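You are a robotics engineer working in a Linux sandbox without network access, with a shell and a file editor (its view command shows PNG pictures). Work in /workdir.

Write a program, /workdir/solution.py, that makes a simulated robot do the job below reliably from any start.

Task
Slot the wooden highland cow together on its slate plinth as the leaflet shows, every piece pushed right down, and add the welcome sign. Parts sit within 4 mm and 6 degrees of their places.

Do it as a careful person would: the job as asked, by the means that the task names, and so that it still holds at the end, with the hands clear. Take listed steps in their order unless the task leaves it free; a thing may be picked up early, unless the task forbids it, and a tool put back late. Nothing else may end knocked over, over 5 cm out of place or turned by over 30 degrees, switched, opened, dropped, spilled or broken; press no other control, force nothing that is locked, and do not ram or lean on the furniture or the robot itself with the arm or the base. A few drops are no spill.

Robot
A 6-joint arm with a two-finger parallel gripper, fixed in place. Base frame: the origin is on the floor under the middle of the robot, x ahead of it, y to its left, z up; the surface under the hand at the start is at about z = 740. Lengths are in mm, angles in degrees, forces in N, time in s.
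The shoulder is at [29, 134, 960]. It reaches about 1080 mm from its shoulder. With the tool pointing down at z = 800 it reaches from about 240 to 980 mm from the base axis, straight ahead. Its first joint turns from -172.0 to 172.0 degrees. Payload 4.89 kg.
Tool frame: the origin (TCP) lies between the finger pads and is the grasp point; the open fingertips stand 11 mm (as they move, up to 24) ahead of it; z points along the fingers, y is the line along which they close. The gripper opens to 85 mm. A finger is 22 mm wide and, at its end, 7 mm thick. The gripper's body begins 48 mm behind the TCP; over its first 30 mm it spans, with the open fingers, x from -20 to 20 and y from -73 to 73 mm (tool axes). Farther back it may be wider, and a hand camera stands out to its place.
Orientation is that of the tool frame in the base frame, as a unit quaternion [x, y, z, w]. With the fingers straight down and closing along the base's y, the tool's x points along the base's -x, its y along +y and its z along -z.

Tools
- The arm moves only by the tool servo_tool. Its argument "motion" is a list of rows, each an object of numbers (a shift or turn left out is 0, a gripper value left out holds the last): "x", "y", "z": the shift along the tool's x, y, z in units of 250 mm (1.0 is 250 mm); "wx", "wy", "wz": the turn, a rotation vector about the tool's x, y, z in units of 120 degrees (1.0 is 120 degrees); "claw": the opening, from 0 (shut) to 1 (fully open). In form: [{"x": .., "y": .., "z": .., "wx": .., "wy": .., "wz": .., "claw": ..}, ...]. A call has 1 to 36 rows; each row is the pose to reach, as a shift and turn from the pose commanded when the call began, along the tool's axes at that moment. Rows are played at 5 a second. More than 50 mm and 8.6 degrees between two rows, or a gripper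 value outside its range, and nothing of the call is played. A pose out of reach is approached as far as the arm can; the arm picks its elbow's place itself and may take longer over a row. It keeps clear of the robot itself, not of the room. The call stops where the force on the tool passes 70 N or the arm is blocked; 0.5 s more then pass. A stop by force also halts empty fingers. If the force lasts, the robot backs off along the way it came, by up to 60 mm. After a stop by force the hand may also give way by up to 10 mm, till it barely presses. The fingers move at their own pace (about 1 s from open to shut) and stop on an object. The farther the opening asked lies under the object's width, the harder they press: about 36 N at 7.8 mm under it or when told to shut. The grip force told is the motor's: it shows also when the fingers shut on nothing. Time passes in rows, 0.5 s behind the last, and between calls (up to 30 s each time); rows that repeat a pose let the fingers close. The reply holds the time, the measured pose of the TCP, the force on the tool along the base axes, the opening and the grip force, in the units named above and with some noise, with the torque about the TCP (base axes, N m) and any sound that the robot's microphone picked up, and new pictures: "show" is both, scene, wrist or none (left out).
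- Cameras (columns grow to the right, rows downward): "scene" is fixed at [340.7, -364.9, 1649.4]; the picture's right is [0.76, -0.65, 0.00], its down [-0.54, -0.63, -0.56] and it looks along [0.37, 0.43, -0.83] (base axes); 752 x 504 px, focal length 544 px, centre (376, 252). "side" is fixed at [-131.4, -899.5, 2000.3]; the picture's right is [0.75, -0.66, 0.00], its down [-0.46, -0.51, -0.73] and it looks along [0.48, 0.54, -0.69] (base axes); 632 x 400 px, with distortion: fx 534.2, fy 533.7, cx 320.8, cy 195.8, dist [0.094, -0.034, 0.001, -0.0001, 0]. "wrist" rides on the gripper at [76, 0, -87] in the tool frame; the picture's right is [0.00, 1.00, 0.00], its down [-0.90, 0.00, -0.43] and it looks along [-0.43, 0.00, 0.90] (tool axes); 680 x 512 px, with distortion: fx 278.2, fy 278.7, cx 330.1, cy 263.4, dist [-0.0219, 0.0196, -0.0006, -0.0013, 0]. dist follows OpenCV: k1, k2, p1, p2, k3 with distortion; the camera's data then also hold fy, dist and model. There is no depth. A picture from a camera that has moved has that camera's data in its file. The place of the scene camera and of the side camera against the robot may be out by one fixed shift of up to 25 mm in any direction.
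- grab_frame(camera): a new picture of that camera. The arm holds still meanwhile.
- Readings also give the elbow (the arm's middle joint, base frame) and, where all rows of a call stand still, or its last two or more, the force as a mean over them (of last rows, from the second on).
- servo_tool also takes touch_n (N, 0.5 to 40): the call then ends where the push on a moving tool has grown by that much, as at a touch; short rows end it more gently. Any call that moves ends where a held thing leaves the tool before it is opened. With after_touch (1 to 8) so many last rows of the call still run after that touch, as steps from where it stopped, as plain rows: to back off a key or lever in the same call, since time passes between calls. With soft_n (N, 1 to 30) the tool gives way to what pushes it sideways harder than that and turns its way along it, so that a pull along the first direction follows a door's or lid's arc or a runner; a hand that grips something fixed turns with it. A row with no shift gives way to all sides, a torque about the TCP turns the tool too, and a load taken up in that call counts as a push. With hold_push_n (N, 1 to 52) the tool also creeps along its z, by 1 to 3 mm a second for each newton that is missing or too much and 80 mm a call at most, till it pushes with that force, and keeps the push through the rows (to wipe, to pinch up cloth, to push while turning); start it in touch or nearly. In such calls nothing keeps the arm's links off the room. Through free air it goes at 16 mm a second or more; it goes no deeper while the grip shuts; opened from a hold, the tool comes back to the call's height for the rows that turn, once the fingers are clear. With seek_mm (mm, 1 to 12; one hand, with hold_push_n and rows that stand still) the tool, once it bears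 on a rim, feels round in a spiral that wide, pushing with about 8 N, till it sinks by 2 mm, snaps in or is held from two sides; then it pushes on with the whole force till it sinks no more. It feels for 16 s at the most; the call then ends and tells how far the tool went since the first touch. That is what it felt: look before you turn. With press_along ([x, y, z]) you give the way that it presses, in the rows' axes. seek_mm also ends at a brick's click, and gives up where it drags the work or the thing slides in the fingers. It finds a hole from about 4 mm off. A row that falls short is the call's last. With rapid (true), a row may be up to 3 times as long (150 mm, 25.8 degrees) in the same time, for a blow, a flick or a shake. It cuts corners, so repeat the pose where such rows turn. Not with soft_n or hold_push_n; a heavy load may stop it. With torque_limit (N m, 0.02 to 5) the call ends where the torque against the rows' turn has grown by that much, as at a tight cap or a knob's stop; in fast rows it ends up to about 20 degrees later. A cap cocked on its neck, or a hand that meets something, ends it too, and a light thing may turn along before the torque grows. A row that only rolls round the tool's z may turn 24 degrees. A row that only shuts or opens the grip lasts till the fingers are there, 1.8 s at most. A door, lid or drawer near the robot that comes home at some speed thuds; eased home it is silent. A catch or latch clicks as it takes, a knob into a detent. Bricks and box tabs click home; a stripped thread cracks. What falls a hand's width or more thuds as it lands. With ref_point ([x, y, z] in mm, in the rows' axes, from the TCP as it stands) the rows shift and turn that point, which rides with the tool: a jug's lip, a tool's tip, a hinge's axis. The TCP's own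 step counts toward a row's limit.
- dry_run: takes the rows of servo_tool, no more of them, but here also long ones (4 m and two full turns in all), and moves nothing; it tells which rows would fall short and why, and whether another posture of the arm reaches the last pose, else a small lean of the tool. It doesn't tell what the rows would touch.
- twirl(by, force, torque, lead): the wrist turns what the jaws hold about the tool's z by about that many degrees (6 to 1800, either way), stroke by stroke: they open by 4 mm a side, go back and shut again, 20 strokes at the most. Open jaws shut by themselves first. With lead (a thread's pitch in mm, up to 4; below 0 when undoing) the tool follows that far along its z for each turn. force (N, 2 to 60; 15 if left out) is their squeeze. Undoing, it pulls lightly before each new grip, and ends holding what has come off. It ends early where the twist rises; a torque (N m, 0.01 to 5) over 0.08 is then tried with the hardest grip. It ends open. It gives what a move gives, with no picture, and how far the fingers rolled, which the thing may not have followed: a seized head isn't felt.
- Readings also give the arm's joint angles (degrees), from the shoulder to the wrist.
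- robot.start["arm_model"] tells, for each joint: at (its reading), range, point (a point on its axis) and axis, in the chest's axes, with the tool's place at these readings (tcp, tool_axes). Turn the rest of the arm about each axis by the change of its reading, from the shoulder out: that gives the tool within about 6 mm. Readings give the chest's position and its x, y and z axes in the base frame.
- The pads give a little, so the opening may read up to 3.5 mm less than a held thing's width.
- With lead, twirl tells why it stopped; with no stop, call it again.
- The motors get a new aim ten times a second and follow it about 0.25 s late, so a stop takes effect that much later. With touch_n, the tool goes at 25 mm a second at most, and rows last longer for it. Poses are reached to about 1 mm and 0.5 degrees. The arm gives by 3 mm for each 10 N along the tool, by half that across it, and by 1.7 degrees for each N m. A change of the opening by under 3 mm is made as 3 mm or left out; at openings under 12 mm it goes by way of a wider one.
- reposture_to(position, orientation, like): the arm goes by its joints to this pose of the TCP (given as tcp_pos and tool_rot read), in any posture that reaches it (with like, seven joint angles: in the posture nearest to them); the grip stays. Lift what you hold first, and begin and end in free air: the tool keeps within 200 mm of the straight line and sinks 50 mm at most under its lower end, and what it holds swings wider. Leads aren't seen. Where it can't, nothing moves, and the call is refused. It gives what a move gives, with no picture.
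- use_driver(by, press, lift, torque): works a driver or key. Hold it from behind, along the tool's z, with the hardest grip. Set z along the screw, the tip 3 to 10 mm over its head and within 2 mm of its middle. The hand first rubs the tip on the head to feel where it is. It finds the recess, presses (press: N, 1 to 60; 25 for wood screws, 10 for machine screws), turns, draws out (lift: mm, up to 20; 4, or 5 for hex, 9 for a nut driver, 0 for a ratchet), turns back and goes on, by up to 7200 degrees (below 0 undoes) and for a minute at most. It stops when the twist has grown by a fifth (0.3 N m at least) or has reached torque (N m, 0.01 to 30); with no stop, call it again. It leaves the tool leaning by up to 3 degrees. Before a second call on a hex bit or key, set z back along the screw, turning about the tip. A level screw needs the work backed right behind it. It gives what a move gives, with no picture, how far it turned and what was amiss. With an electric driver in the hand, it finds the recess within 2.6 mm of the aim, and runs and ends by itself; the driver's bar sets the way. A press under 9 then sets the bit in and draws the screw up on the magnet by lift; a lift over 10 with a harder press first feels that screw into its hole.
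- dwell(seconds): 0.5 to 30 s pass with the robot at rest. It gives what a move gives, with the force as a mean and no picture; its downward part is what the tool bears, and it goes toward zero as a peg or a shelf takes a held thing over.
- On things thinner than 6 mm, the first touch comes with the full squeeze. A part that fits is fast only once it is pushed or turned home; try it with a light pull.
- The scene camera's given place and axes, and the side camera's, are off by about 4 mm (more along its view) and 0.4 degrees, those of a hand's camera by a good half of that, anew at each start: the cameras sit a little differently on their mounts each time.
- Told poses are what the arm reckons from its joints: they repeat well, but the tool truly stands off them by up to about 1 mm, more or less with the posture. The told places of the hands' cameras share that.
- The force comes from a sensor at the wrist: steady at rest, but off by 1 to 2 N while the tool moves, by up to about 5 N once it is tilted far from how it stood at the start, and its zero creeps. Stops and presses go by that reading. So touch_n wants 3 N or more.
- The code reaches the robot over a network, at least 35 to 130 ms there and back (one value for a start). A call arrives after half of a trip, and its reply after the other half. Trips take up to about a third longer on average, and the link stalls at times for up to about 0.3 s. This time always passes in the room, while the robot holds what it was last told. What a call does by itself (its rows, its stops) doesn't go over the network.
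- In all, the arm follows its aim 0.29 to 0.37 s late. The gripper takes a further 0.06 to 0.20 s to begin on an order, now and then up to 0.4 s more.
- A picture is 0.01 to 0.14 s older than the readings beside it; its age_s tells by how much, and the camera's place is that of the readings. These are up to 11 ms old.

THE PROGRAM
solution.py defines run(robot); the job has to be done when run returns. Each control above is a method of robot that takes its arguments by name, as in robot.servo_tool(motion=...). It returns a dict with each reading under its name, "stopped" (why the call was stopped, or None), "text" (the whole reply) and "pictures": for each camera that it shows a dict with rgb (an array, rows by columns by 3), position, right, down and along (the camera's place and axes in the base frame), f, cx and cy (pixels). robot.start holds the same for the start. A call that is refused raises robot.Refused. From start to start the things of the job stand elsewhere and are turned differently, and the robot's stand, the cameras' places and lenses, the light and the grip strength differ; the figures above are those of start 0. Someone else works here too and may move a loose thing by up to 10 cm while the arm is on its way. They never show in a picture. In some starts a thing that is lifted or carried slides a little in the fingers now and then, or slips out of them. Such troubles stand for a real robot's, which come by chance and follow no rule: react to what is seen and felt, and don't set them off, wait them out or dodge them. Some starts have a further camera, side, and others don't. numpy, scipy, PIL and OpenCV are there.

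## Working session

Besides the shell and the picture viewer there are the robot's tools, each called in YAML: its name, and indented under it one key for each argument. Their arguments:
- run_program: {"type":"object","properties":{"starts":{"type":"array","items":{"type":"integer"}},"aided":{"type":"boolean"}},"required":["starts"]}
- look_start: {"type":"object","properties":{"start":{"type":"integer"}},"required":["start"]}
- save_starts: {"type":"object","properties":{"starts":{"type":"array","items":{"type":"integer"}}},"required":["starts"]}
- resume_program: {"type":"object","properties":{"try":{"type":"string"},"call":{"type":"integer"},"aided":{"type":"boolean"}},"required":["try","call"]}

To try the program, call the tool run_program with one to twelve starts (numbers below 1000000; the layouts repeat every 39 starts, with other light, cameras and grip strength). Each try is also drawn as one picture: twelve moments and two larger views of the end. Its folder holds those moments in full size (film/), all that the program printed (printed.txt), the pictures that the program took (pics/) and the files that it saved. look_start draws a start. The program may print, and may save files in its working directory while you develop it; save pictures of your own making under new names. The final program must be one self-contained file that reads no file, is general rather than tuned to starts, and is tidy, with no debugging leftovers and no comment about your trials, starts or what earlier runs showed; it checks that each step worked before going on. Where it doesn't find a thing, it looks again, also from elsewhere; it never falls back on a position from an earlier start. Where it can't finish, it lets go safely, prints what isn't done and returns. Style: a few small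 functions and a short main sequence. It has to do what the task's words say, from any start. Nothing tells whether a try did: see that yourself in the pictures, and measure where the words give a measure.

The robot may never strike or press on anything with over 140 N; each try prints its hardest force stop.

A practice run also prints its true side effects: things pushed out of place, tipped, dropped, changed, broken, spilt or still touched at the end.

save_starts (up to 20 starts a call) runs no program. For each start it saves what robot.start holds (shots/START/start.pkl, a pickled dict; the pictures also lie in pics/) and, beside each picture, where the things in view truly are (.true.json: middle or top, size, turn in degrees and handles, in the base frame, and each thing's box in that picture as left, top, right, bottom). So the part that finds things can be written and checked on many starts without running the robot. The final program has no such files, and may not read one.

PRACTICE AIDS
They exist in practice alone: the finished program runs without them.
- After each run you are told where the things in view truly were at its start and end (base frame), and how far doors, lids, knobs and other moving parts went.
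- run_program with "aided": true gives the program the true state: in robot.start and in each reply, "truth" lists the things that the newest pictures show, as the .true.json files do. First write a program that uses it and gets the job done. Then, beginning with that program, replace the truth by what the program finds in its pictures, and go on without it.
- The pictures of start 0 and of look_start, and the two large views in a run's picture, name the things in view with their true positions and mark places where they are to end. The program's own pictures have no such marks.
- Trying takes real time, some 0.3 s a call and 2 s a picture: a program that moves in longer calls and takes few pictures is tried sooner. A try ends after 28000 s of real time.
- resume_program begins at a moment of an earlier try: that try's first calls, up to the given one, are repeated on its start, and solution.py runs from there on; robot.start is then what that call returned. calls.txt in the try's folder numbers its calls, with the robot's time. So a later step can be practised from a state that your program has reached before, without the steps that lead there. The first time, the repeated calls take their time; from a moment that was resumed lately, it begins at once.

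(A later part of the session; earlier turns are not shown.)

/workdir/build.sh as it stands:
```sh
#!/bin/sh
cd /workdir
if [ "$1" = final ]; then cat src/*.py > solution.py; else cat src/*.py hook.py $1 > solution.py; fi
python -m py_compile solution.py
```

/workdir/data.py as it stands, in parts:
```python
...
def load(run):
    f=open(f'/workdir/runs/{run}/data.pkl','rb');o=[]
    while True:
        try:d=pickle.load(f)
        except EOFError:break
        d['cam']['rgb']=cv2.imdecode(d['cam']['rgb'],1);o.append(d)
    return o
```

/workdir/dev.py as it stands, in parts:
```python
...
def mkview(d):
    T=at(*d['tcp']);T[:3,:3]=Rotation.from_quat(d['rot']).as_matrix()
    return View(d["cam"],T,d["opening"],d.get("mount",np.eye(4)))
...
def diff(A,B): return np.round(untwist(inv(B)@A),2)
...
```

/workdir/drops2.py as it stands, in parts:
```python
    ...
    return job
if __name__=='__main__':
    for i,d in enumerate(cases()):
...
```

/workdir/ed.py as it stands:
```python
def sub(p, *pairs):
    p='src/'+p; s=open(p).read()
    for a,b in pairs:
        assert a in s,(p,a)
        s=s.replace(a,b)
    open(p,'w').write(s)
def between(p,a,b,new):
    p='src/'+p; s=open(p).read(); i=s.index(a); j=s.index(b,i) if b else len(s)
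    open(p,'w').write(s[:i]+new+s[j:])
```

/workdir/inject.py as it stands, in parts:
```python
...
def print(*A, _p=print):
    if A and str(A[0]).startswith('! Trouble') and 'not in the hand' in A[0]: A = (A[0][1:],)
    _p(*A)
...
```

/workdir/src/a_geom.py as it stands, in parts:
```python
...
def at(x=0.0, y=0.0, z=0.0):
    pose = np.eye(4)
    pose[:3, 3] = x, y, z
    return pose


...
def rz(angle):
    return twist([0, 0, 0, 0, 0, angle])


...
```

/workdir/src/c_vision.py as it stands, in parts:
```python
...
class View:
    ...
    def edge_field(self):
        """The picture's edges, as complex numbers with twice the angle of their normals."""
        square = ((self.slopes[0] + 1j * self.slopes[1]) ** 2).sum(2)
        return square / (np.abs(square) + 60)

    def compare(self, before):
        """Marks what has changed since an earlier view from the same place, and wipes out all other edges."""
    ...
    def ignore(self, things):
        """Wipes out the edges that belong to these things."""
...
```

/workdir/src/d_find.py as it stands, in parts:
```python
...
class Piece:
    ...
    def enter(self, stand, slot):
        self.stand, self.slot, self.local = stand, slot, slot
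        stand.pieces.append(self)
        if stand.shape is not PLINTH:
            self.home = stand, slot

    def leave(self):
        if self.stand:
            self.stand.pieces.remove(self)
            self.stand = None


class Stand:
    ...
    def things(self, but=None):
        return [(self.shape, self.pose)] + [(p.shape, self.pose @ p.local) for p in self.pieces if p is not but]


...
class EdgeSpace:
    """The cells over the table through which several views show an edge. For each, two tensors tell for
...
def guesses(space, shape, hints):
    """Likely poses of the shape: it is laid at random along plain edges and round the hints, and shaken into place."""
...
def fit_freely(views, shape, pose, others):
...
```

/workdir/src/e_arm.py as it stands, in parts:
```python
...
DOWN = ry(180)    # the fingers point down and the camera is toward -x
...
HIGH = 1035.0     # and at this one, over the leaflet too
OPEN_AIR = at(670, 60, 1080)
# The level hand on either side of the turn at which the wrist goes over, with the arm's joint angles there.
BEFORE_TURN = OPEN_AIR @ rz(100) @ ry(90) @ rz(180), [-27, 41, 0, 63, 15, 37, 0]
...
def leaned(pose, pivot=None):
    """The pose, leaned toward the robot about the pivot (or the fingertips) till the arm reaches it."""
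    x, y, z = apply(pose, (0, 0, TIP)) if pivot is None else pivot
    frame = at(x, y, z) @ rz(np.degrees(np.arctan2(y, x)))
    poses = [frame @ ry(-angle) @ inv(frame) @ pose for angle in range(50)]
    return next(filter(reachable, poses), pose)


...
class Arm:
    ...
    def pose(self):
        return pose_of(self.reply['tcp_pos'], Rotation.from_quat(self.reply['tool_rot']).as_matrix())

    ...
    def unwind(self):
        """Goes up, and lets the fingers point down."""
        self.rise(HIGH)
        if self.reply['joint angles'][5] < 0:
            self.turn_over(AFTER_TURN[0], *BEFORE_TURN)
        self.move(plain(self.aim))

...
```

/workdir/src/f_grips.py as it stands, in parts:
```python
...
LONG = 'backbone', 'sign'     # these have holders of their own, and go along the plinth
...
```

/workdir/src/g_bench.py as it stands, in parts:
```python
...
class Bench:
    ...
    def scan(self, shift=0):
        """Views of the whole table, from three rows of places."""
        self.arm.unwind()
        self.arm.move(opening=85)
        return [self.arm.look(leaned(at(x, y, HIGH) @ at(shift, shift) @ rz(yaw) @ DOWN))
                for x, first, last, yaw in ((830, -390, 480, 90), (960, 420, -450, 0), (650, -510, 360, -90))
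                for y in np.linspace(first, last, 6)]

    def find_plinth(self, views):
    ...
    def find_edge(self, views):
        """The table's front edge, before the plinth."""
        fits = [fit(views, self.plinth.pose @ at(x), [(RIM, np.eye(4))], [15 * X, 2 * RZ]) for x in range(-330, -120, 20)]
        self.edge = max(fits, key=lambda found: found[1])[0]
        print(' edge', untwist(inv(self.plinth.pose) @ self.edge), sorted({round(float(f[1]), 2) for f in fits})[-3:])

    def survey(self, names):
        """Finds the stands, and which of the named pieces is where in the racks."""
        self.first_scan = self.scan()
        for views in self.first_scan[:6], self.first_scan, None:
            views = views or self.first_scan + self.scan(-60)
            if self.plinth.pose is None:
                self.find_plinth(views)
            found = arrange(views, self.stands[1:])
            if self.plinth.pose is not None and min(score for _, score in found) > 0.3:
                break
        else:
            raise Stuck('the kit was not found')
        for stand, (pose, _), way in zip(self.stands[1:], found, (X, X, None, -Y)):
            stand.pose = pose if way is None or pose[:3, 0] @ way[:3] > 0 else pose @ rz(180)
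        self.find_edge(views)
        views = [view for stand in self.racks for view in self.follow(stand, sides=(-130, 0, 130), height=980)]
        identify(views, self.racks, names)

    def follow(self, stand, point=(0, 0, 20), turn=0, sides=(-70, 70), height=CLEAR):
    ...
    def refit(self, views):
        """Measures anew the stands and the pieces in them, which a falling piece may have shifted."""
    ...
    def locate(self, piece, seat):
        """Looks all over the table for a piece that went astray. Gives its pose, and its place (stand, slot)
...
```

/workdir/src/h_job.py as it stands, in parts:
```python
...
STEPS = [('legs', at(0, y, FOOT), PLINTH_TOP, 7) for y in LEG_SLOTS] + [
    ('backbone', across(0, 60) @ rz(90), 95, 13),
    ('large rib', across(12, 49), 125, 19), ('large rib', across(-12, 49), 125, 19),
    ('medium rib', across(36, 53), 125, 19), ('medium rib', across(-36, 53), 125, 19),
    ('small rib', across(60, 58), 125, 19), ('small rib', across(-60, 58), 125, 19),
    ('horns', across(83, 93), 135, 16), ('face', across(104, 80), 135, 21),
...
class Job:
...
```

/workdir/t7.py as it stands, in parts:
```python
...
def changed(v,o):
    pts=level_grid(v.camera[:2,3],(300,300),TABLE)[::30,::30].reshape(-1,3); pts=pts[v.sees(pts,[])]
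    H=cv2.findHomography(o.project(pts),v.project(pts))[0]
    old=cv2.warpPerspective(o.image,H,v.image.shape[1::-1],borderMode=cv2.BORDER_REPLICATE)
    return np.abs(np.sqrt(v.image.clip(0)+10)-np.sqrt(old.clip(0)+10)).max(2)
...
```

```bash
cd /workdir && cat src/c_vision.py src/d_find.py
```

```text
# ---------------------------------------------------------------- vision

TIP = 24.2        # how far the nearly shut fingertips stand ahead of the TCP


def gripper_shape(opening):
    w = opening / 2
    side = [(w + 10, TIP + 3), (w + 17, TIP - 5), (w + 19, TIP - 38), (w + 37, TIP - 46), (76, TIP - 95), (76, -110)]
    return Shape(mirrored(side), 34, rz(90))


class View:
    """A picture of the wrist camera; `mount` corrects the camera's told place."""

    def __init__(self, picture, tool, opening, mount):
        axes = np.array([picture[k] for k in ('right', 'down', 'along')]).T
        self.told = pose_of(picture['position'], Rotation.from_matrix(axes).as_matrix())
        self.mount, self.tool, self.gripper = mount, tool, gripper_shape(opening)
        self.focal = np.array([picture['f'], picture.get('fy', picture['f'])])
        self.centre = np.array([picture['cx'], picture['cy']])
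        self.dist = picture.get('dist', np.zeros(5))
        self.image = cv2.GaussianBlur(np.float32(picture['rgb']), (0, 0), 0.8)
        scale = 8 * np.sqrt(cv2.blur(self.image, (7, 7)).mean(2, keepdims=True) / 100 + 0.2)
        self.slopes = [cv2.Sobel(self.image, -1, *way) / scale for way in ((1, 0), (0, 1))]
        self.changed = np.ones(self.image.shape[:2], np.float32)

    @property
    def camera(self):
        return self.told @ self.mount

    def project(self, points):
        local = apply(inv(self.camera), points)
        x, y = np.moveaxis(local[..., :2] / local[..., 2:].clip(1), -1, 0).clip(-3, 3)
        k1, k2, p1, p2, k3 = self.dist
        r = x * x + y * y
        radial = 1 + r * (k1 + r * (k2 + r * k3))
        return np.stack([x * radial + 2 * p1 * x * y + p2 * (r + 2 * x * x),
                         y * radial + 2 * p2 * x * y + p1 * (r + 2 * y * y)], -1) * self.focal + self.centre

    def sees(self, points, things):
        """Which points are in the picture and not behind the gripper or one of the things."""
        pixels = self.project(points)
        seen = ((pixels > 4) & (pixels < np.array(self.image.shape[1::-1]) - 5)).all(-1)
        for shape, pose in [(self.gripper, self.tool), *things]:
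            seen[seen] = ~shape.hides(pose, self.camera[:3, 3], points[seen])
        return seen

    def edge_field(self):
        """The picture's edges, as complex numbers with twice the angle of their normals."""
        square = ((self.slopes[0] + 1j * self.slopes[1]) ** 2).sum(2)
        return square / (np.abs(square) + 60)

    def compare(self, before):
        """Marks what has changed since an earlier view from the same place, and wipes out all other edges."""
        points = apply(self.camera, 370 * np.array([(x, y, 1) for x in (-0.7, 0.7) for y in (-0.6, 0.4)]))
        warp = cv2.findHomography(before.project(points), self.project(points))[0]
        old = cv2.warpPerspective(before.image, warp, self.image.shape[1::-1], borderMode=cv2.BORDER_REPLICATE)
        old *= np.median((self.image + 1) / (old + 1), axis=(0, 1))
        change = np.abs(np.sqrt(self.image + 10) - np.sqrt(old + 10)).max(2)
        self.changed = cv2.dilate(cv2.erode(np.float32(change > 0.5), np.ones((3, 3))), np.ones((7, 7)))
        for slope in self.slopes:
            slope *= self.changed[..., None]

    def ignore(self, things):
        """Wipes out the edges that belong to these things."""
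        edges = Edges(self, things, [], 1)
        known = np.zeros(self.image.shape[:2], complex)
        known[tuple(np.rint(edges.pixels[:, ::-1]).astype(int).T)] = (edges.normal @ (1, 1j)) ** 2
        known = gaussian_filter(known, 1.5, radius=2)
        product = self.edge_field() * known.conj()
        for slope in self.slopes:
            slope[product.real > 0.6 * np.abs(product)] = 0


def sample(image, pixels):
    return cv2.remap(image, np.float32(pixels), None, cv2.INTER_LINEAR, borderMode=cv2.BORDER_REPLICATE)


class Edges:
    """The visible edge points of some things in a view, and the picture's edges that lie near each."""

    def __init__(self, view, things, others, reach):
        points = np.vstack([apply(pose, shape.points) for shape, pose in things])
        steps = np.vstack([shape.steps @ pose[:3, :3].T for shape, pose in things])
        seen = view.sees(points, [*things, *others])
        self.view, self.points = view, points[seen]
        self.pixels = view.project(self.points)
        along = view.project(self.points + steps[seen]) - self.pixels
        length = norm(along, axis=1) + 1e-6
        self.weight = length.clip(max=4) / 4
        self.normal = along[:, ::-1] * (1, -1) / length[:, None]
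        self.found, self.strength = np.zeros((2, len(length), 6))
        if len(length):
            self.search(np.arange(-reach - 1, reach + 1.1, 0.5))

    def search(self, offsets):
        nx, ny = self.normal.T[..., None, None]
        line = self.pixels[:, None] + offsets[:, None] * self.normal[:, None]
        gx, gy = (sample(slope, line) for slope in self.view.slopes)
        across, along = norm(gx * nx + gy * ny, axis=2), norm(gy * nx - gx * ny, axis=2)
        a, b, c = across[:, :-4], across[:, 2:-2], across[:, 4:]
        peak = (b > across[:, 1:-3]) & (b >= across[:, 3:-1])
        place = offsets[2:-2] + ((c - a) / (2 * (2 * b - a - c).clip(1e-3))).clip(-0.5, 0.5)
        clear = (b - 1.5 * along[:, 2:-2] - 1).clip(0) * peak
        strength = clear / (clear + 4)
        best = np.argsort(-strength, axis=1)[:, :6]
        self.found, self.strength = (np.take_along_axis(v, best, 1) for v in (place, strength))

    def shift(self, motion):
        """How far, in pixels across the edges, a motion takes the points."""
        return ((self.view.project(apply(motion, self.points)) - self.pixels) * self.normal).sum(1)

    def nearest(self, shift, spread):
        """For edges shifted so far: the best picture edge of each, and how well it fits."""
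        fit = self.strength * np.exp(-0.5 * ((self.found - shift[:, None]) / spread) ** 2)
        rows, best = np.arange(len(fit)), fit.argmax(1)
        return self.found[rows, best], fit[rows, best] * self.weight


def best_on_grid(edges, slopes, spans, reach):
    """Tries all combinations of the free motions within their spans, a pixel or so apart."""
    offsets = np.arange(-reach, reach + 0.1, 0.5)
    table = np.vstack([np.stack([e.nearest(np.full(len(e.points), t), 1.2)[1] for t in offsets], 1) for e in edges])
    keep = np.linspace(0, len(table) - 1, min(len(table), 700)).astype(int)
    table, slopes = np.pad(table[keep], ((0, 0), (1, 1))), np.vstack(slopes)[keep]
    counts = np.ceil(spans * np.sqrt((slopes ** 2).mean(0)) / 1.2).astype(int).clip(1, 12)
    grid = np.array(list(itertools.product(*(np.linspace(-s, s, 2 * n + 1) for s, n in zip(spans, counts)))))
    cells = np.rint(2 * (np.float32(grid) @ np.float32(slopes.T) + reach) + 1).astype(int).clip(0, len(offsets) + 1)
    score = table[np.arange(len(table)), cells].sum(1)
    return grid[(score * (1 - 0.03 * ((grid / spans) ** 2).sum(1))).argmax()]


def fit(views, pose, parts, motions, others=()):
    """Moves a body of parts (shape, pose in the body) by the motions (twists, each as long as the
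    search is to go) till its edges lie on those of the views. Gives the pose and a score from 0 to 1."""
    motions = np.array(motions, float)
    spans = norm(motions, axis=1)
    units = motions / spans[:, None]
    moved = np.zeros(len(spans))
    for coarse in True, False:
        placed = pose @ twist(moved @ units)
        things = [(shape, placed @ local) for shape, local in parts]
        edges = [Edges(view, things, others, 3) for view in views]
        if sum(e.weight.sum() for e in edges) < 5:
            return pose, 0.0
        nudges = [pose @ twist(moved @ units + 0.1 * unit) @ inv(placed) for unit in units]
        slopes = [np.stack([10 * e.shift(nudge) for nudge in nudges], 1) for e in edges]
        step = np.zeros(len(spans))
        if coarse:
            reach = int(min(30, np.percentile(np.abs(np.vstack(slopes)) @ spans, 90) + 2))
            for e in edges:
                if len(e.points):
                    e.search(np.arange(-reach - 1, reach + 1.1, 0.5))
            step = best_on_grid(edges, slopes, spans, reach)
        for spread in (1.2, 1.0) if coarse else (1.0, 0.8, 0.7, 0.7, 0.7):
            matrix = np.diag(2 / spans ** 2)
            pull = -matrix @ (moved + step)
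            for e, slope in zip(edges, slopes):
                found, weight = e.nearest(slope @ step, spread)
                matrix = matrix + slope.T * weight @ slope
                pull = pull + slope.T * weight @ (found - slope @ step)
            step = step + np.linalg.solve(matrix, pull)
        moved = moved + step
    support = sum(e.nearest(slope @ step, 0.9)[1].sum() for e, slope in zip(edges, slopes))
    return pose @ twist(moved @ units), support / (5 + sum(e.weight.sum() for e in edges))


# ---------------------------------------------------------------- finding things

CELL = 2.0        # of the maps of the table


class Piece:
    """`slot` is the piece's place in its stand, `local` how it was last seen to stand there."""

    def __init__(self, name, stand, slot):
        self.name, self.shape, self.stand = name, SHAPES[name], None
        self.enter(stand, slot)

    def enter(self, stand, slot):
        self.stand, self.slot, self.local = stand, slot, slot
        stand.pieces.append(self)
        if stand.shape is not PLINTH:
            self.home = stand, slot

    def leave(self):
        if self.stand:
            self.stand.pieces.remove(self)
            self.stand = None


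class Stand:
    """A loose thing on the table that pieces stand in: a rack, a holder or the plinth."""

    def __init__(self, name, shape, slots=()):
        self.name, self.shape, self.slots, self.pieces = name, shape, slots, []
        self.half = np.abs(shape.points[:, :2]).max(0)
        self.pose = None

    def covers(self, pose, points, margin=0):
        return (np.abs(apply(inv(pose), points)[..., :2]) < self.half + margin).all(-1)

    def parts(self):
        return [(self.shape, np.eye(4))] + [(piece.shape, piece.local) for piece in self.pieces]

    def things(self, but=None):
        return [(self.shape, self.pose)] + [(p.shape, self.pose @ p.local) for p in self.pieces if p is not but]


def level_grid(centre, half, height):
    xs, ys = (np.arange(c - h, c + h, CELL) for c, h in zip(centre, half))
    return np.stack(np.meshgrid(xs, ys, [height]), -1)[:, :, 0]


def edge_map(views, grid):
    """The views' edges laid on a level grid, as complex numbers with twice the edges' angle."""
    total, count = 0, 0.3
    for view in views:
        seen = view.sees(grid.reshape(-1, 3), []).reshape(grid.shape[:2])
        flat = np.sqrt(sample(view.image, view.project(grid)).clip(0) + 20)
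        square = ((cv2.Sobel(flat, -1, 1, 0) + 1j * cv2.Sobel(flat, -1, 0, 1)) ** 2).sum(2)
        total, count = total + seen * square / (np.abs(square) + 12), count + seen
    return total / count


def candidates(views, shape, centre, half, yaws, count):
    """Poses at which the top face of the shape best matches the views."""
    grid = level_grid(centre, half, TABLE + shape.points[0, 2])
    edges = edge_map(views, grid)
    maps = [cv2.GaussianBlur(np.float32(part), (0, 0), 0.8) for part in (edges.real, edges.imag)]
    radius = int(norm(shape.points[:, :2], axis=1).max() / CELL) + 2
    scores = []
    for yaw in yaws:
        cells = np.rint(apply(rz(yaw), shape.points) / CELL).astype(int) + radius
        steps = apply(rz(yaw), shape.steps)
        kernel = np.zeros((2 * radius + 1,) * 2, complex)
        kernel[cells[:, 1], cells[:, 0]] = -np.exp(2j * np.arctan2(steps[:, 1], steps[:, 0]))
        scores.append(sum(cv2.filter2D(m, -1, np.float32(k), borderType=cv2.BORDER_CONSTANT)
                          for m, k in zip(maps, (kernel.real, kernel.imag))))
    best, turn = np.max(scores, 0), np.argmax(scores, 0)
    rows, cols = np.nonzero((best == cv2.dilate(best, np.ones((7, 7)))) & (best > 0))
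    order = np.argsort(-best[rows, cols])[:count]
    return [at(*grid[r, c, :2], TABLE) @ rz(yaws[turn[r, c]]) for r, c in zip(rows[order], cols[order])]


def placings(views, stand, poses, others=()):
    """The stand fitted from each of the poses, as (pose, score), the best first."""
    fits = [fit(views, pose, stand.parts(), [6 * X, 6 * Y, 2.5 * RZ], others) for pose in poses]
    return sorted(fits, key=lambda found: -found[1])


def arrange(views, stands):
    """Where on the table the stands are: the best fitting places at which none overlaps another."""
    options = []
    for stand in stands:
        poses = candidates(views, stand.shape, (850, 0), (330, 700), np.arange(-90, 90, 2.0), 10)
        options.append(placings(views, stand, [pose @ rz(turn) for pose in poses for turn in (0, 180)])[:12])
    for choice in sorted(itertools.product(*options), key=lambda choice: -sum(score for _, score in choice)):
        pairs = itertools.permutations(zip(stands, choice), 2)
        if not any(a.covers(p, apply(q, b.shape.points[::6]), -5).any() for (a, (p, _)), (b, (q, _)) in pairs):
            return choice
    return [(None, 0.0)] * len(stands)


def identify(views, racks, names):
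    """Finds out which of the named pieces stands in which slot of the racks."""
    slots = [(rack, slot) for rack in racks for slot in rack.slots]
    for _ in range(2):
        scores = []
        for rack, local in slots:
            others = [(rack.shape, rack.pose)]
            others += [(p.shape, rack.pose @ p.local) for p in rack.pieces if not np.allclose(p.local, local)]
            fits = {name: fit(views, rack.pose @ local, [(SHAPES[name], np.eye(4))], [2 * X, Y], others)[1]
                    for name in set(names)}
            scores.append([fits[name] for name in names])
        for rack in racks:
            rack.pieces = []
        for row, column in zip(*linear_sum_assignment(scores, maximize=True)):
            Piece(names[column], *slots[row])


def calibrate(views, plinth, mount):
    """Corrects the camera's place on the hand, so that the views of the bare plinth agree with each other."""
    matches = []
    for view in views:
        pose, _ = fit([view], plinth.pose, plinth.parts(), [8 * X, 8 * Y, 2 * RZ])
        pose, score = fit([view], pose, plinth.parts(), [2 * X, 2 * Y, 7 * Z, RZ])
        if score > 0.4:
            edges = Edges(view, [(plinth.shape, pose)], [], 3)
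            found, weight = edges.nearest(np.zeros(len(edges.points)), 0.9)
            matches.append((edges, apply(inv(pose), edges.points), found, np.sqrt(weight)))
    if len(matches) < len(views) - 1:
        return False

    def misfit(v):
        mount[:] = twist(v[:6])
        errors = [v / (2.5, 2.5, 4, 0.25, 0.25, 0.25, 30, 30, 30)]
        for edges, points, found, weight in matches:
            pixels = edges.view.project(apply(plinth.pose @ at(*v[6:8]) @ rz(v[8]), points))
            errors.append(weight * (((pixels - edges.pixels) * edges.normal).sum(1) - found) / 1.5)
        return np.concatenate(errors)

    best = least_squares(misfit, np.zeros(9)).x
    mount[:], plinth.pose = twist(best[:6]), plinth.pose @ at(*best[6:8]) @ rz(best[8])
    return True


# ---------------------------------------------------------------- finding a fallen piece

class EdgeSpace:
    """The cells over the table through which several views show an edge. For each, two tensors tell for
    any direction of that edge how plainly the views show it, and how well they could."""
    STEP, LOW, SIZE = 3.0, np.array((480, -660, TABLE - 3)), (220, 440, 64)

    def __init__(self, views, things):
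        fields = [view.edge_field() for view in views]
        marks = [np.pad(cv2.dilate(np.float32(np.abs(field) > 0.25), np.ones((3, 3)))[1:-1, 1:-1], 1) for field in fields]
        layer = self.LOW + self.STEP * np.moveaxis(np.indices((*self.SIZE[:2], 1)), 0, -1)[:, :, 0]
        votes = np.dstack([sum(sample(mark, view.project(layer + (0, 0, self.STEP * k))) for view, mark in zip(views, marks))
                           for k in range(self.SIZE[2])])
        votes[..., 0] = 0
        self.points = self.LOW + self.STEP * np.argwhere(votes > 2.2)
        self.index = np.where(votes.ravel() > 2.2, np.cumsum(votes > 2.2) - 1, -1)
        self.tensors = np.zeros((len(self.points) + 2, 2, 3, 3), np.float32)
        for view, field in zip(views, fields):
            seen = np.flatnonzero(view.sees(self.points, things))
            pixels = view.project(self.points[seen])
            thin = 2 * (gaussian_filter(field, 1) - gaussian_filter(field, 4))
            cells = tuple(np.rint(pixels[:, ::-1]).astype(int).T)
            shown = np.complex64(thin[cells].conj())
            axes = np.stack([(view.project(self.points[seen] + way) - pixels) @ (1, 1j) for way in np.eye(3)], 1)
            axes = np.complex64(axes / norm(axes, axis=1, keepdims=True))[..., None]
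            self.tensors[seen, 0] -= (shown[:, None, None] * axes * axes.swapaxes(1, 2)).real
            self.tensors[seen, 0] -= 0.5 * np.eye(3) * (1 - view.changed[cells])[:, None, None]
            self.tensors[seen, 1] += (axes * axes.swapaxes(1, 2).conj()).real
        # The last two stand for the cells under the table, and for those without an edge.
        self.index[::self.SIZE[2]] = -2
        self.tensors[-2:] = np.multiply.outer([(-1, 1), (-0.15, 1.5)], np.eye(3))

    def plainest(self, count):
        """The places and directions of the plainest edges."""
        values, vectors = np.linalg.eigh(self.tensors[:-2, 0])
        best = np.argsort(-values[:, 2])[:count]
        return self.points[best], vectors[best, :, 2]

    def score(self, poses, points, ways):
        """How well the edge points of a shape show at each of the poses."""
        turns = poses[:, :3, :3].swapaxes(1, 2)
        cells = np.rint((points @ turns + poses[:, None, :3, 3] - self.LOW) / self.STEP).astype(int)
        tensors = self.tensors[self.index[np.ravel_multi_index(cells.T, self.SIZE, mode='clip').T]]
        ways = np.float32(ways @ turns)
        shown, seen = np.einsum('nmkij,nmij->kn', tensors, ways[..., None] * ways[..., None, :]) / len(points)
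        return shown / np.sqrt(seen + 0.5)


def frames(points, ways, random):
    """Poses at the points with their x along the ways, either way round, and rolled at random."""
    ways = ways * random.choice((-1, 1), (len(ways), 1))
    sides = np.cross(ways, random.normal(size=ways.shape))
    sides /= norm(sides, axis=1, keepdims=True)
    poses = np.tile(np.eye(4), (len(ways), 1, 1))
    poses[:, :3] = np.stack([ways, sides, np.cross(ways, sides), points], 2)
    return poses


def jolted(poses, shape, sizes, random):
    """The poses, each moved at random by about its size, mostly in the shape's plane."""
    jolts = np.tile(np.eye(4), (len(poses), 1, 1))
    turns = random.normal(size=(len(poses), 3)) * sizes * (0.5, 1, 0.5) / norm(shape.high - shape.centre)
    jolts[:, :3, :3] = Rotation.from_rotvec(turns).as_matrix()
    jolts[:, :3, 3] = random.normal(size=(len(poses), 3)) * sizes * (0.8, 0.3, 0.8)
    return poses @ at(*shape.centre) @ jolts @ at(*-shape.centre)


def guesses(space, shape, hints):
    """Likely poses of the shape: it is laid at random along plain edges and round the hints, and shaken into place."""
    random = np.random.default_rng(0)
    some = random.choice(np.flatnonzero(np.abs(shape.steps[:, 1]) < 0.1), 90, replace=False)
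    points, ways = shape.points[some], shape.steps[some] / norm(shape.steps[some], axis=1, keepdims=True)
    places, directions = space.plainest(12000)
    pools = [[jolted(np.tile(hint, (12000, 1, 1)), shape, 25, random)] for hint in hints]
    own = (random.integers(len(points), size=len(places)) for _ in range(25))
    pools.append(frames(places, directions, random) @ inv(frames(points[k], ways[k], random)) for k in own)
    for pool in pools:
        poses = np.vstack([batch[np.argsort(-space.score(batch, points[:45], ways[:45]))[:150]] for batch in pool])
        scores = space.score(poses, points, ways)
        for _ in range(240):
            tried = jolted(poses, shape, random.choice((1, 2, 4, 12), (len(poses), 1)), random)
            new = space.score(tried, points, ways)
            poses, scores = np.where((new > scores)[:, None, None], tried, poses), np.maximum(new, scores)
            best = np.argsort(-scores)[:max(300, int(0.985 * len(poses)))]
            poses, scores = poses[best], scores[best]
        for _ in range(6):
            if len(poses):
                yield poses[0]
                poses = poses[np.abs((poses - poses[0])[:, :3] @ np.diag([40, 40, 40, 1])).max((1, 2)) > 8]


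def fit_freely(views, shape, pose, others):
    parts = [(shape, at(*-shape.centre))]
    pose = pose @ at(*shape.centre)
    for motions in [2 * X, 2 * Y, 2 * Z, 4 * RX, 3 * RY, 3 * RZ], [X, Y, Z, 2 * RX, RY, RZ]:
        pose, score = fit(views, pose, parts, motions, others)
    pose = pose @ at(*-shape.centre)
    shown = sum(view.sees(apply(pose, shape.face[::40]), others).mean() for view in views)
    return pose, score * min(1, shown / 1.5)


def fit_in_slot(views, shape, slot, others):
    """The shape standing anywhere along the slot, and leaning as far as that lets it."""
    fits = [fit(views, slot @ at(x), [(shape, np.eye(4))], [6 * X, 6 * RX], others) for x in (0, -10, 10, -20, 20)]
    return max(fits, key=lambda found: found[1] + 0.03 * (found is fits[0]))
```

```bash
cd /workdir && grep -h " edge" runs/033_*/log.txt runs/027_*/log.txt; tail -3 runs/033_start14/log.txt; tail -3 runs/033_start14/calls.txt; cat loc3.py; cat t8.py; cat par.sh; nproc; free -g
```

```text
#25  edge [-233.57    0.      0.      0.      0.     -0.03] [0.1, 0.38, 0.62]
#26  edge [-232.     -0.      0.      0.      0.      0.67] [0.25, 0.27, 0.45]
#26  edge [-232.93   -0.      0.      0.      0.      0.72] [0.09, 0.32, 0.56]
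#26  edge [-234.64    0.      0.      0.      0.     -0.31] [0.11, 0.35, 0.5]
#25  edge [-234.18   -0.      0.      0.      0.     -0.02] [0.1, 0.38, 0.61]
#26  edge [-232.83    0.      0.      0.      0.      0.1 ] [0.09, 0.39, 0.63]
#26  edge [-232.84   -0.      0.      0.      0.      0.71] [0.09, 0.33, 0.57]
#26  edge [-233.33    0.      0.      0.      0.     -0.3 ] [0.09, 0.34, 0.51]
#85  grip backbone 5.90
#89 ! DROP backbone rise
#89  Trouble: the backbone is not in the hand
108 243.0 s servo_tool
109 245.0 s servo_tool
110 247.7 s servo_tool
from drops2 import *
NV=int(sys.argv[1]); sel=[int(a) for a in sys.argv[2:]]
def share(V,shape,pose,things):
    P=apply(pose,shape.face[::23]); a=b=0
    for v in V:
        s=v.sees(P,things); b+=s.sum()
        if s.any(): a+=sample(v.changed,v.project(P[s])[None]).sum()
    return a/(b+1), b/len(P)
for i,d in enumerate(cases()):
    if i not in sel: continue
    t=d['truth']; t0=time.time(); job=job_of(d); b=job.bench; shape=job.piece.shape
    V=[mkview(v) for v in d['views']][:NV]; O=[mkview(v) for v in d['old']][:NV]
    for stand in b.stands[1:]:
        pose,score=placings(V,stand,[stand.pose],b.things(but=stand))[0]
        if score>.3: stand.pose=pose
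    things=b.things()
    for v in V: v.ignore(things)
    slot=fit_in_slot(V,shape,job.piece.last[0].pose@job.piece.last[1],things)
    for v,o in zip(V,O): v.compare(o)
    t1=time.time(); sp=EdgeSpace(V,things); t2=time.time()
    slots=[job.piece.last[0].pose@job.piece.last[1], b.plinth.pose@d['seat']]
    G=list(guesses(sp,shape,slots)); t3=time.time()
    R=[(*fit_freely(V,shape,p,things),'k%d'%k) for k,p in enumerate(G)]+[(*slot,'slot')]
    R.sort(key=lambda r:-r[1]); t4=time.time()
    mid=(shape.low+shape.high)/2
    show=[R[0]]+[r for r in R[1:] if norm(apply(r[0],mid)-apply(R[0][0],mid))>15][:2]
    print(i,d['name'],len(sp.points)//1000,'t%.0f/%.0f/%.0f/%.0f'%(t1-t0,t2-t1,t3-t2,t4-t3),' | '.join('e%d %.2f c%.2f v%.0f %s'%(norm(apply(p,mid)-t['centre']),sc,*share(V,shape,p,things),k) for p,sc,k in show),'slot %.2f'%[r[1] for r in R if r[2]=='slot'][0],flush=True)
    pickle.dump(R,open(f'v/locb{i}.pkl','wb'))
from drops2 import *
sel=[int(a) for a in sys.argv[1:]]
for i,d in enumerate(cases()):
    if i not in sel: continue
    job=job_of(d); b=job.bench; shape=job.piece.shape
    pose=pickle.load(open(f'v/locb{i}.pkl','rb'))[0][0]
    for k in range(3):
        t0=time.time()
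        grips=grips_on(shape,pose,b.obstacles(apply(pose,shape.centre)),job.random); t2=time.time()
        plan=grips and job.plan_shift(grips)
        head='%d.%d %s n_z %.2f: %d t %.0f %.0f'%(i,k,d['name'],pose[2,1],len(grips),t2-t0,time.time()-t2)
        if not plan: print(head,'NO WAY'); break
        hand,opening,goal,place=plan
        print(head,'axis',np.round((pose@hand)[:3,2],1),'op %.0f'%opening,'at',np.int32(apply(hand,(0,0,tip_at(opening)))),place and 'rack',np.int32(goal[:2,3]),np.round((goal@hand)[:3,2],1),flush=True)
        pose=goal
        if place: break
#!/bin/bash
# par.sh "cmd" items... : two processes
export OMP_NUM_THREADS=1 OPENBLAS_NUM_THREADS=1; c="$1"; shift; A=(); B=(); i=0
for x in "$@"; do if [ $((i%2)) = 0 ]; then A+=($x); else B+=($x); fi; i=$((i+1)); done
$c "${A[@]}" > v/o1.txt 2>&1 & $c "${B[@]}" > v/o2.txt 2>&1; wait; sort -n v/o1.txt v/o2.txt
2
               total        used        free      shared  buff/cache   available
Mem:               3           0           3           0           0           3
Swap:              0           0           0
```

View /workdir/runs/033_start15/film.png

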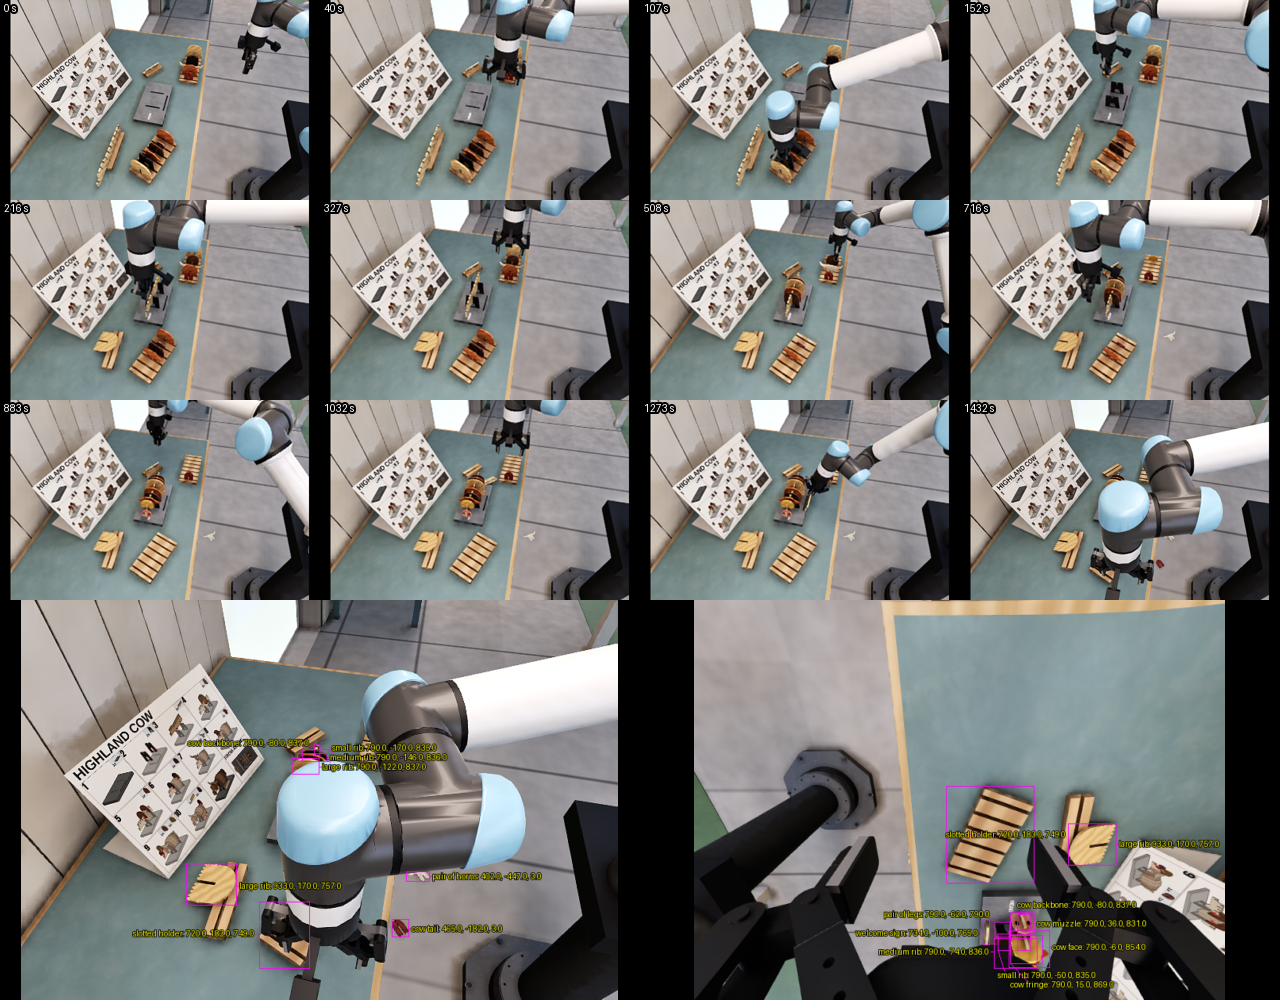

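```bash
cd /workdir && cat dev.py data.py && cat > rp.py <<'E'
from dev import *
import resource
def rss(): return resource.getrusage(resource.RUSAGE_SELF).ru_maxrss//1024
def replay(run):
    D=data.load(run); it=iter(D)
    class R: start=dict(tcp_pos=[0,0,0],tool_rot=[0,1,0,0],**{'joint angles':[0]*7})
    job=Job(R); arm=job.arm
    def look(goal,**k):
        v=mkview(next(it)); v.mount=arm.mount; return v
    arm.look=look; arm.move=lambda *a,**k:True
    job.bench.survey([s[0] for s in STEPS if s[0] not in LONG])
    return job,D
if __name__=='__main__':
    job,D=replay('033_start14'); b=job.bench; print('rss',rss())
    legs=[p for s in b.racks for p in s.pieces if p.name=='legs']
    for p,s in zip(legs,STEPS): p.leave(); p.enter(b.plinth,s[1])
    bb=b.holders[0].pieces[0]; bb.leave()
    b.scan=lambda *a:[mkview(v) for v in D[-18:]]
    t=time.time(); print(b.locate(bb,STEPS[2][1])); print(time.time()-t,'rss',rss())
E
./build.sh final; python rp.py
```

```text
import glob,pickle,time,sys
exec(''.join(open(f).read() for f in sorted(glob.glob('/workdir/src/*.py'))))
import data
NAMES={'pair of legs':'legs','cow backbone':'backbone','pair of horns':'horns','cow face':'face','cow muzzle':'muzzle','cow fringe':'fringe','welcome sign':'sign','cow tail':'tail'}
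def mkview(d):
    T=at(*d['tcp']);T[:3,:3]=Rotation.from_quat(d['rot']).as_matrix()
    return View(d["cam"],T,d["opening"],d.get("mount",np.eye(4)))
def tpose(t):
    n=NAMES.get(t['name'],t['name']);x,y,z=t['centre']
    if 'plinth' in n: return at(x,y,TABLE)@rz(t['yaw']+90)
    if 'slotted' in n: return at(x,y,TABLE)@rz(t['yaw']+90)
    if 'grooved' in n: return at(x,y,TABLE)@rz(t['yaw']+180)
    if n=='backbone': return at(x,y,t['foot_top_z'][0])@rz(t['yaw']+180)@at(-30.5)
    return at(x,y,t['foot_top_z'][0])@rz(t['yaw'])
def draw(view,things,others=(),s=2,col=(0,255,0),im=None):
    if im is None: im=cv2.resize(np.uint8(view.image[...,::-1]),None,fx=s,fy=s,interpolation=cv2.INTER_CUBIC)
    e=Edges(view,things,others,3);w=e.nearest(np.zeros(len(e.points)),.9)[1]/e.weight
    for p,k in zip(e.pixels,w): cv2.circle(im,tuple(np.int32((p+.5)*s-.5+.5)),1 if s>2 else 0,col if k>.3 else (0,0,255),-1)
    return im
def diff(A,B): return np.round(untwist(inv(B)@A),2)
np.set_printoptions(suppress=True,linewidth=200)
import pickle,cv2,numpy as np
def load(run):
    f=open(f'/workdir/runs/{run}/data.pkl','rb');o=[]
    while True:
        try:d=pickle.load(f)
        except EOFError:break
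        d['cam']['rgb']=cv2.imdecode(d['cam']['rgb'],1);o.append(d)
    return o
plinth [789.75015891  52.76627231] -0.6669543784764982 mount [ 1.91412336 -0.1665406  -8.24131823  0.09669719 -0.36438495  0.61981191]
 edge [-232.92722032   -0.            0.            0.            0.            0.71674164] [0.09, 0.32, 0.56]
 follow rack [ 0.62172036 -0.48021845 -0.28260112] 0.47606049673325634 0.407827530313047
 follow rack [-0.63277339 -0.57882837 -0.45523756] 0.4468946020924551 0.37031345224901624
rss 686
 locate backbone [927 360 754] 0.35 None | [920 337 757] 0.23 None | [896 378 779] 0.14 backbone's holder | [787  61 833] 0.10 plinth | up 1.00
(array([[  0.26189083,   0.06169678,   0.96312343, 889.03139177],
       [  0.96330005,   0.04416827,  -0.26476824, 348.50280506],
       [ -0.05887482,   0.99711718,  -0.04786524, 757.4785169 ],
       [  0.        ,   0.        ,   0.        ,   1.        ]]), None)
31.538244247436523 rss 1471
```

```bash
cd /workdir && cat > t9.py <<'E'
from rp import *
import tracemalloc; tracemalloc.start()
def mem(t):
    c,p=tracemalloc.get_traced_memory(); print('MEM',t,c>>20,p>>20,'rss',rss()); tracemalloc.reset_peak()
mem('start')
job,D=replay('033_start14'); b=job.bench; mem('survey')
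legs=[p for s in b.racks for p in s.pieces if p.name=='legs']
for p,s in zip(legs,STEPS): p.leave(); p.enter(b.plinth,s[1])
bb=b.holders[0].pieces[0]; bb.leave()
V=[mkview(v) for v in D[-18:]]; mem('scan')
b.refit(V); mem('refit'); things=b.things()
for v,o in zip(V,b.first_scan): v.ignore(things); v.compare(o)
mem('compare')
sp=EdgeSpace(V,things); mem('space %d'%len(sp.points))
G=list(guesses(sp,bb.shape,[bb.home[0].pose@bb.home[1]])); mem('guess')
print(max(fit_freely(V,bb.shape,g,things)[1] for g in G)); mem('fit')
E
python t9.py | grep -v follow
```

```text
MEM start 0 0 rss 104
plinth [789.75015891  52.76627231] -0.6669543784764982 mount [ 1.91412336 -0.1665406  -8.24131823  0.09669719 -0.36438495  0.61981191]
 edge [-232.92722032   -0.            0.            0.            0.            0.71674164] [0.09, 0.32, 0.56]
MEM survey 317 568 rss 686
MEM scan 571 575 rss 695
MEM refit 571 581 rss 701
MEM compare 571 587 rss 715
MEM space 816343 693 1331 rss 1472
MEM guess 693 823 rss 1472
0.3355222562936832
MEM fit 693 835 rss 1472
```

```bash
cd /workdir && cat > t9.py <<'E'
from rp import *
job,D=replay('033_start14'); b=job.bench
legs=[p for s in b.racks for p in s.pieces if p.name=='legs']
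for p,s in zip(legs,STEPS): p.leave(); p.enter(b.plinth,s[1])
bb=b.holders[0].pieces[0]; bb.leave()
V=[mkview(v) for v in D[-18:]]
b.refit(V); things=b.things(); T=[]
for v,o in zip(V,b.first_scan):
    v.ignore(things); v.compare(o); im=np.uint8(v.image[...,::-1]*(0.4+0.6*v.changed[...,None])); im[np.abs(v.edge_field())>.25]=(0,0,255)
    T.append(cv2.resize(im,(340,256),interpolation=cv2.INTER_AREA)); print(diff(v.tool,o.tool))
cv2.imwrite('v/a.png',np.vstack([np.hstack(T[i:i+4]) for i in (0,4,8,12)]))
E
python t9.py | grep -v follow | tail -18
```

```text
[-0.18  1.27 -0.76 -0.08 -0.24  0.  ]
[-0.1  -0.1   0.2   0.    0.32  0.08]
[-0.   -0.7  -0.5  -0.16  0.16  0.08]
[ 0.5   0.1   0.1  -0.16  0.16  0.08]
[ 0.5   0.4  -0.2  -0.08  0.08 -0.41]
[-0.34 -0.47 -0.4   0.32 -0.16 -0.  ]
[ 0.18  0.14 -0.75 -0.11  0.22  0.05]
[ 0.37 -0.64  0.58 -0.1  -0.12  0.12]
[-0.4   0.21 -0.54  0.03 -0.12  0.34]
[-0.02 -0.3  -0.09 -0.02 -0.12 -0.23]
[-0.02  1.   -0.09 -0.11 -0.11  0.02]
[ 1.55  0.11  0.51  0.    0.   -0.  ]
[ 0.3   0.5  -0.7  -0.24 -0.08 -0.32]
[ 0.1   0.4  -0.4   0.    0.   -0.16]
[-0.4   0.4   0.3  -0.   -0.   -0.16]
[-0.2   1.2  -0.4  -0.   -0.   -0.08]
[ 0.9   0.1   0.5  -0.41 -0.08  0.41]
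[-1.4   1.1  -0.7   0.32  0.16 -0.24]
```

View /workdir/v/a.png

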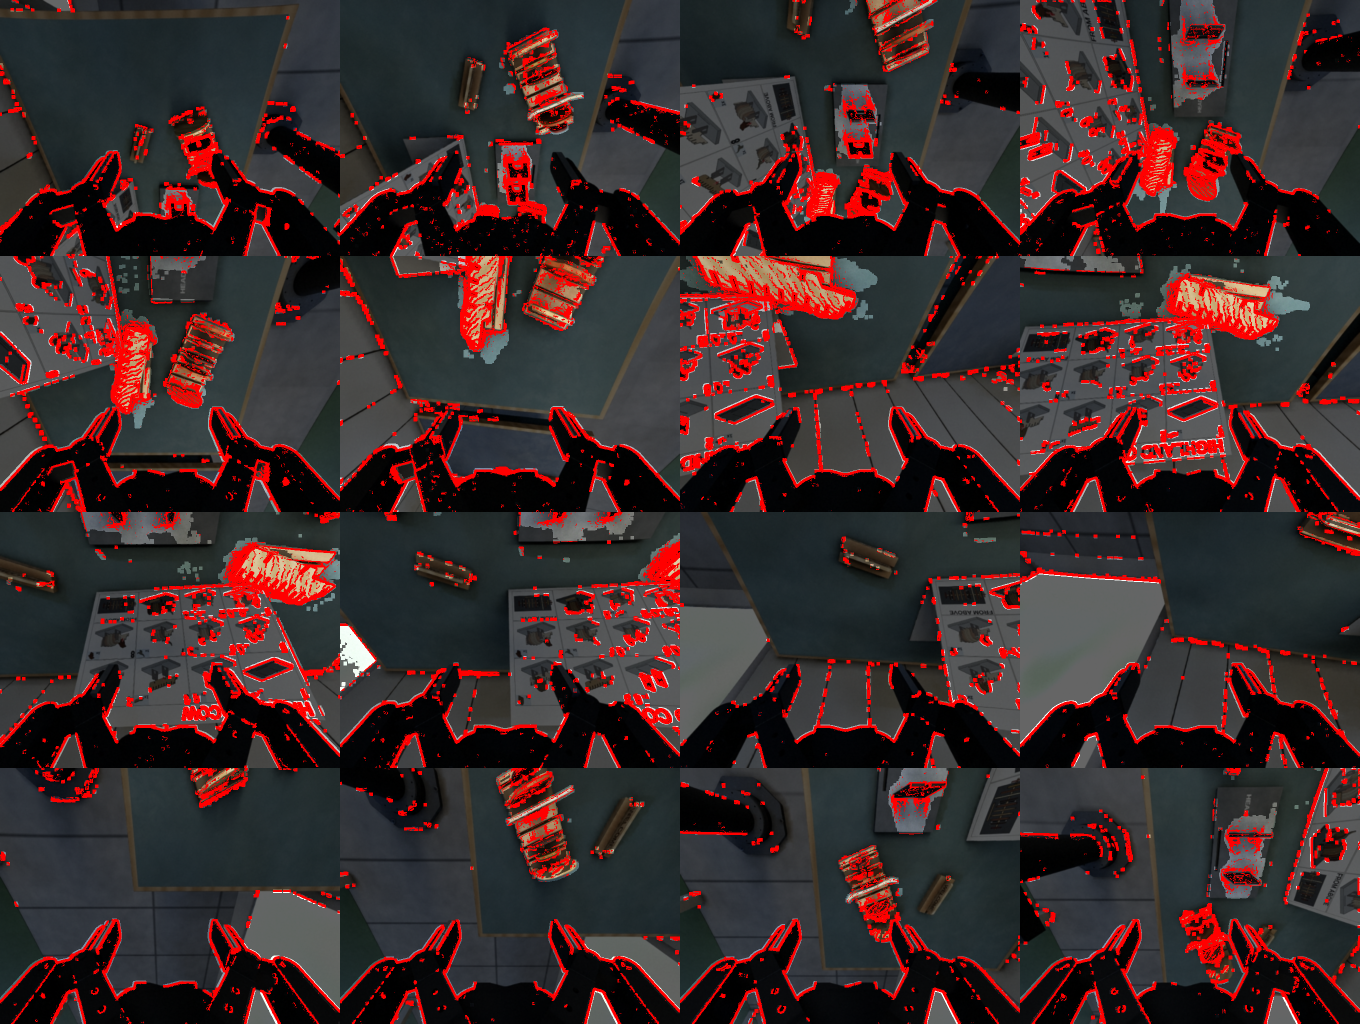

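```bash
cd /workdir && python - <<'E'
from ed import *
sub('c_vision.py',
("""        old *= np.median((self.image + 1) / (old + 1), axis=(0, 1))
        change = np.abs(np.sqrt(self.image + 10) - np.sqrt(old + 10)).max(2)
""","""        gain = np.median((self.image + 1) / (old + 1), axis=(0, 1))
        change = np.minimum(*(np.abs(np.sqrt(self.image + 10) - np.sqrt(gain * image + 10)).max(2)
                              for image in (old, before.image)))
"""))
sub('d_find.py',
("""        self.points = self.LOW + self.STEP * np.argwhere(votes > 2.2)
        self.index = np.where(votes.ravel() > 2.2, np.cumsum(votes > 2.2) - 1, -1)
""","""        taken = votes > max(2.2, np.percentile(votes, 95))
        self.points = self.LOW + self.STEP * np.argwhere(taken)
        self.index = np.where(taken.ravel(), np.cumsum(taken, dtype=np.int32) - 1, -1)
"""))
sub('g_bench.py',
("""        self.find_edge(views)
""","""        self.find_edge(views)
        for view in self.first_scan:
            view.slopes.clear()     # from now on these views are only compared with
"""),
("""        return [self.arm.look(leaned(at(x, y, HIGH) @ at(shift, shift) @ rz(yaw) @ DOWN))
                for x, first, last, yaw in ((830, -390, 480, 90), (960, 420, -450, 0), (650, -510, 360, -90))
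                for y in np.linspace(first, last, 6)]
""","""        views = [self.arm.look(leaned(at(x, y, HIGH) @ at(shift, shift) @ rz(yaw) @ DOWN))
                 for x, first, last, yaw in ((830, -390, 480, 90), (960, 420, -450, 0), (650, -510, 360, -90))
                 for y in np.linspace(first, last, 6)]
        self.arm.unwind()
        return views
"""))
E
cat > t9.py <<'E'
from rp import *
import tracemalloc; tracemalloc.start()
def mem(t):
    c,p=tracemalloc.get_traced_memory(); print('MEM',t,c>>20,p>>20,'rss',rss()); tracemalloc.reset_peak()
mem('start')
job,D=replay('033_start14'); b=job.bench; mem('survey')
legs=[p for s in b.racks for p in s.pieces if p.name=='legs']
for p,s in zip(legs,STEPS): p.leave(); p.enter(b.plinth,s[1])
bb=b.holders[0].pieces[0]; bb.leave()
V=[mkview(v) for v in D[-18:]]; mem('scan')
b.refit(V); mem('refit'); things=b.things()
for v,o in zip(V,b.first_scan): v.ignore(things); v.compare(o)
mem('compare')
sp=EdgeSpace(V,things); mem('space %d'%len(sp.points))
G=list(guesses(sp,bb.shape,[bb.home[0].pose@bb.home[1]])); mem('guess')
print(max(fit_freely(V,bb.shape,g,things)[1] for g in G)); mem('fit')
E
python t9.py | grep -v follow; grep -A12 "#147  locate" runs/033_start13/log.txt | cut -c1-200 | head -5; python - <<'E'
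import data
D=data.load('033_start13')
for d in D:
    if 140<d['call']<148:
        for t in d['truth'] or []:
            if 'backb' in t['name']: print(t); break
E
```

```text
MEM start 0 0 rss 104
plinth [789.75015891  52.76627231] -0.6669543784764982 mount [ 1.91412336 -0.1665406  -8.24131823  0.09669719 -0.36438495  0.61981191]
 edge [-232.92722032   -0.            0.            0.            0.            0.71674164] [0.09, 0.32, 0.56]
MEM survey 173 568 rss 686
MEM scan 427 431 rss 686
MEM refit 427 437 rss 686
MEM compare 427 444 rss 686
MEM space 309760 479 798 rss 937
MEM guess 480 557 rss 937
0.33494810559392507
MEM fit 480 622 rss 937
#147  locate backbone [568 177 744] 0.49 None | [566 270 744] 0.24 None | [861 375 779] 0.11 backbone's holder | up 1.00
#147  fetch 150  axis [1.   0.02 0.01] at [ 2.2  -0.   40.58] 16 to rack [ 693.6  -274.29  810.7 ] [ 0. -0. -1.]
#154   stop fetch [530.5, 197.0, 744.5] 15.90 [0.3, 0.5, 1.6] stopped in row 8: the force on the tool changed by as much as was aske
#155 ! Trouble: the fingers did not get round the backbone
#178  locate backbone [568 177 744] 0.50 None | [867 402 767] 0.13 None | [864 381 779] 0.13 backbone's holder | [787  65 833] 0.11 plinth | up 1.00
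{'name': 'cow backbone', 'centre': [562.0, 167.0, 743.0], 'size': [251.0, 6.0, 75.0], 'yaw': 91.0, 'tilt': 90, 'foot_top_z': [740.0, 746.0]}
{'name': 'cow backbone', 'centre': [562.0, 167.0, 743.0], 'size': [251.0, 6.0, 75.0], 'yaw': 91.0, 'tilt': 90, 'foot_top_z': [740.0, 746.0]}
{'name': 'cow backbone', 'centre': [562.0, 167.0, 743.0], 'size': [251.0, 6.0, 75.0], 'yaw': 91.0, 'tilt': 90, 'foot_top_z': [740.0, 746.0]}
{'name': 'cow backbone', 'centre': [562.0, 167.0, 743.0], 'size': [251.0, 6.0, 75.0], 'yaw': 91.0, 'tilt': 90, 'foot_top_z': [740.0, 746.0]}
{'name': 'cow backbone', 'centre': [562.0, 167.0, 743.0], 'size': [251.0, 6.0, 75.0], 'yaw': 91.0, 'tilt': 90, 'foot_top_z': [740.0, 746.0]}
{'name': 'cow backbone', 'centre': [562.0, 167.0, 743.0], 'size': [251.0, 6.0, 75.0], 'yaw': 91.0, 'tilt': 90, 'foot_top_z': [740.0, 746.0]}
{'name': 'cow backbone', 'centre': [562.0, 167.0, 743.0], 'size': [251.0, 6.0, 75.0], 'yaw': 91.0, 'tilt': 90, 'foot_top_z': [740.0, 746.0]}
```

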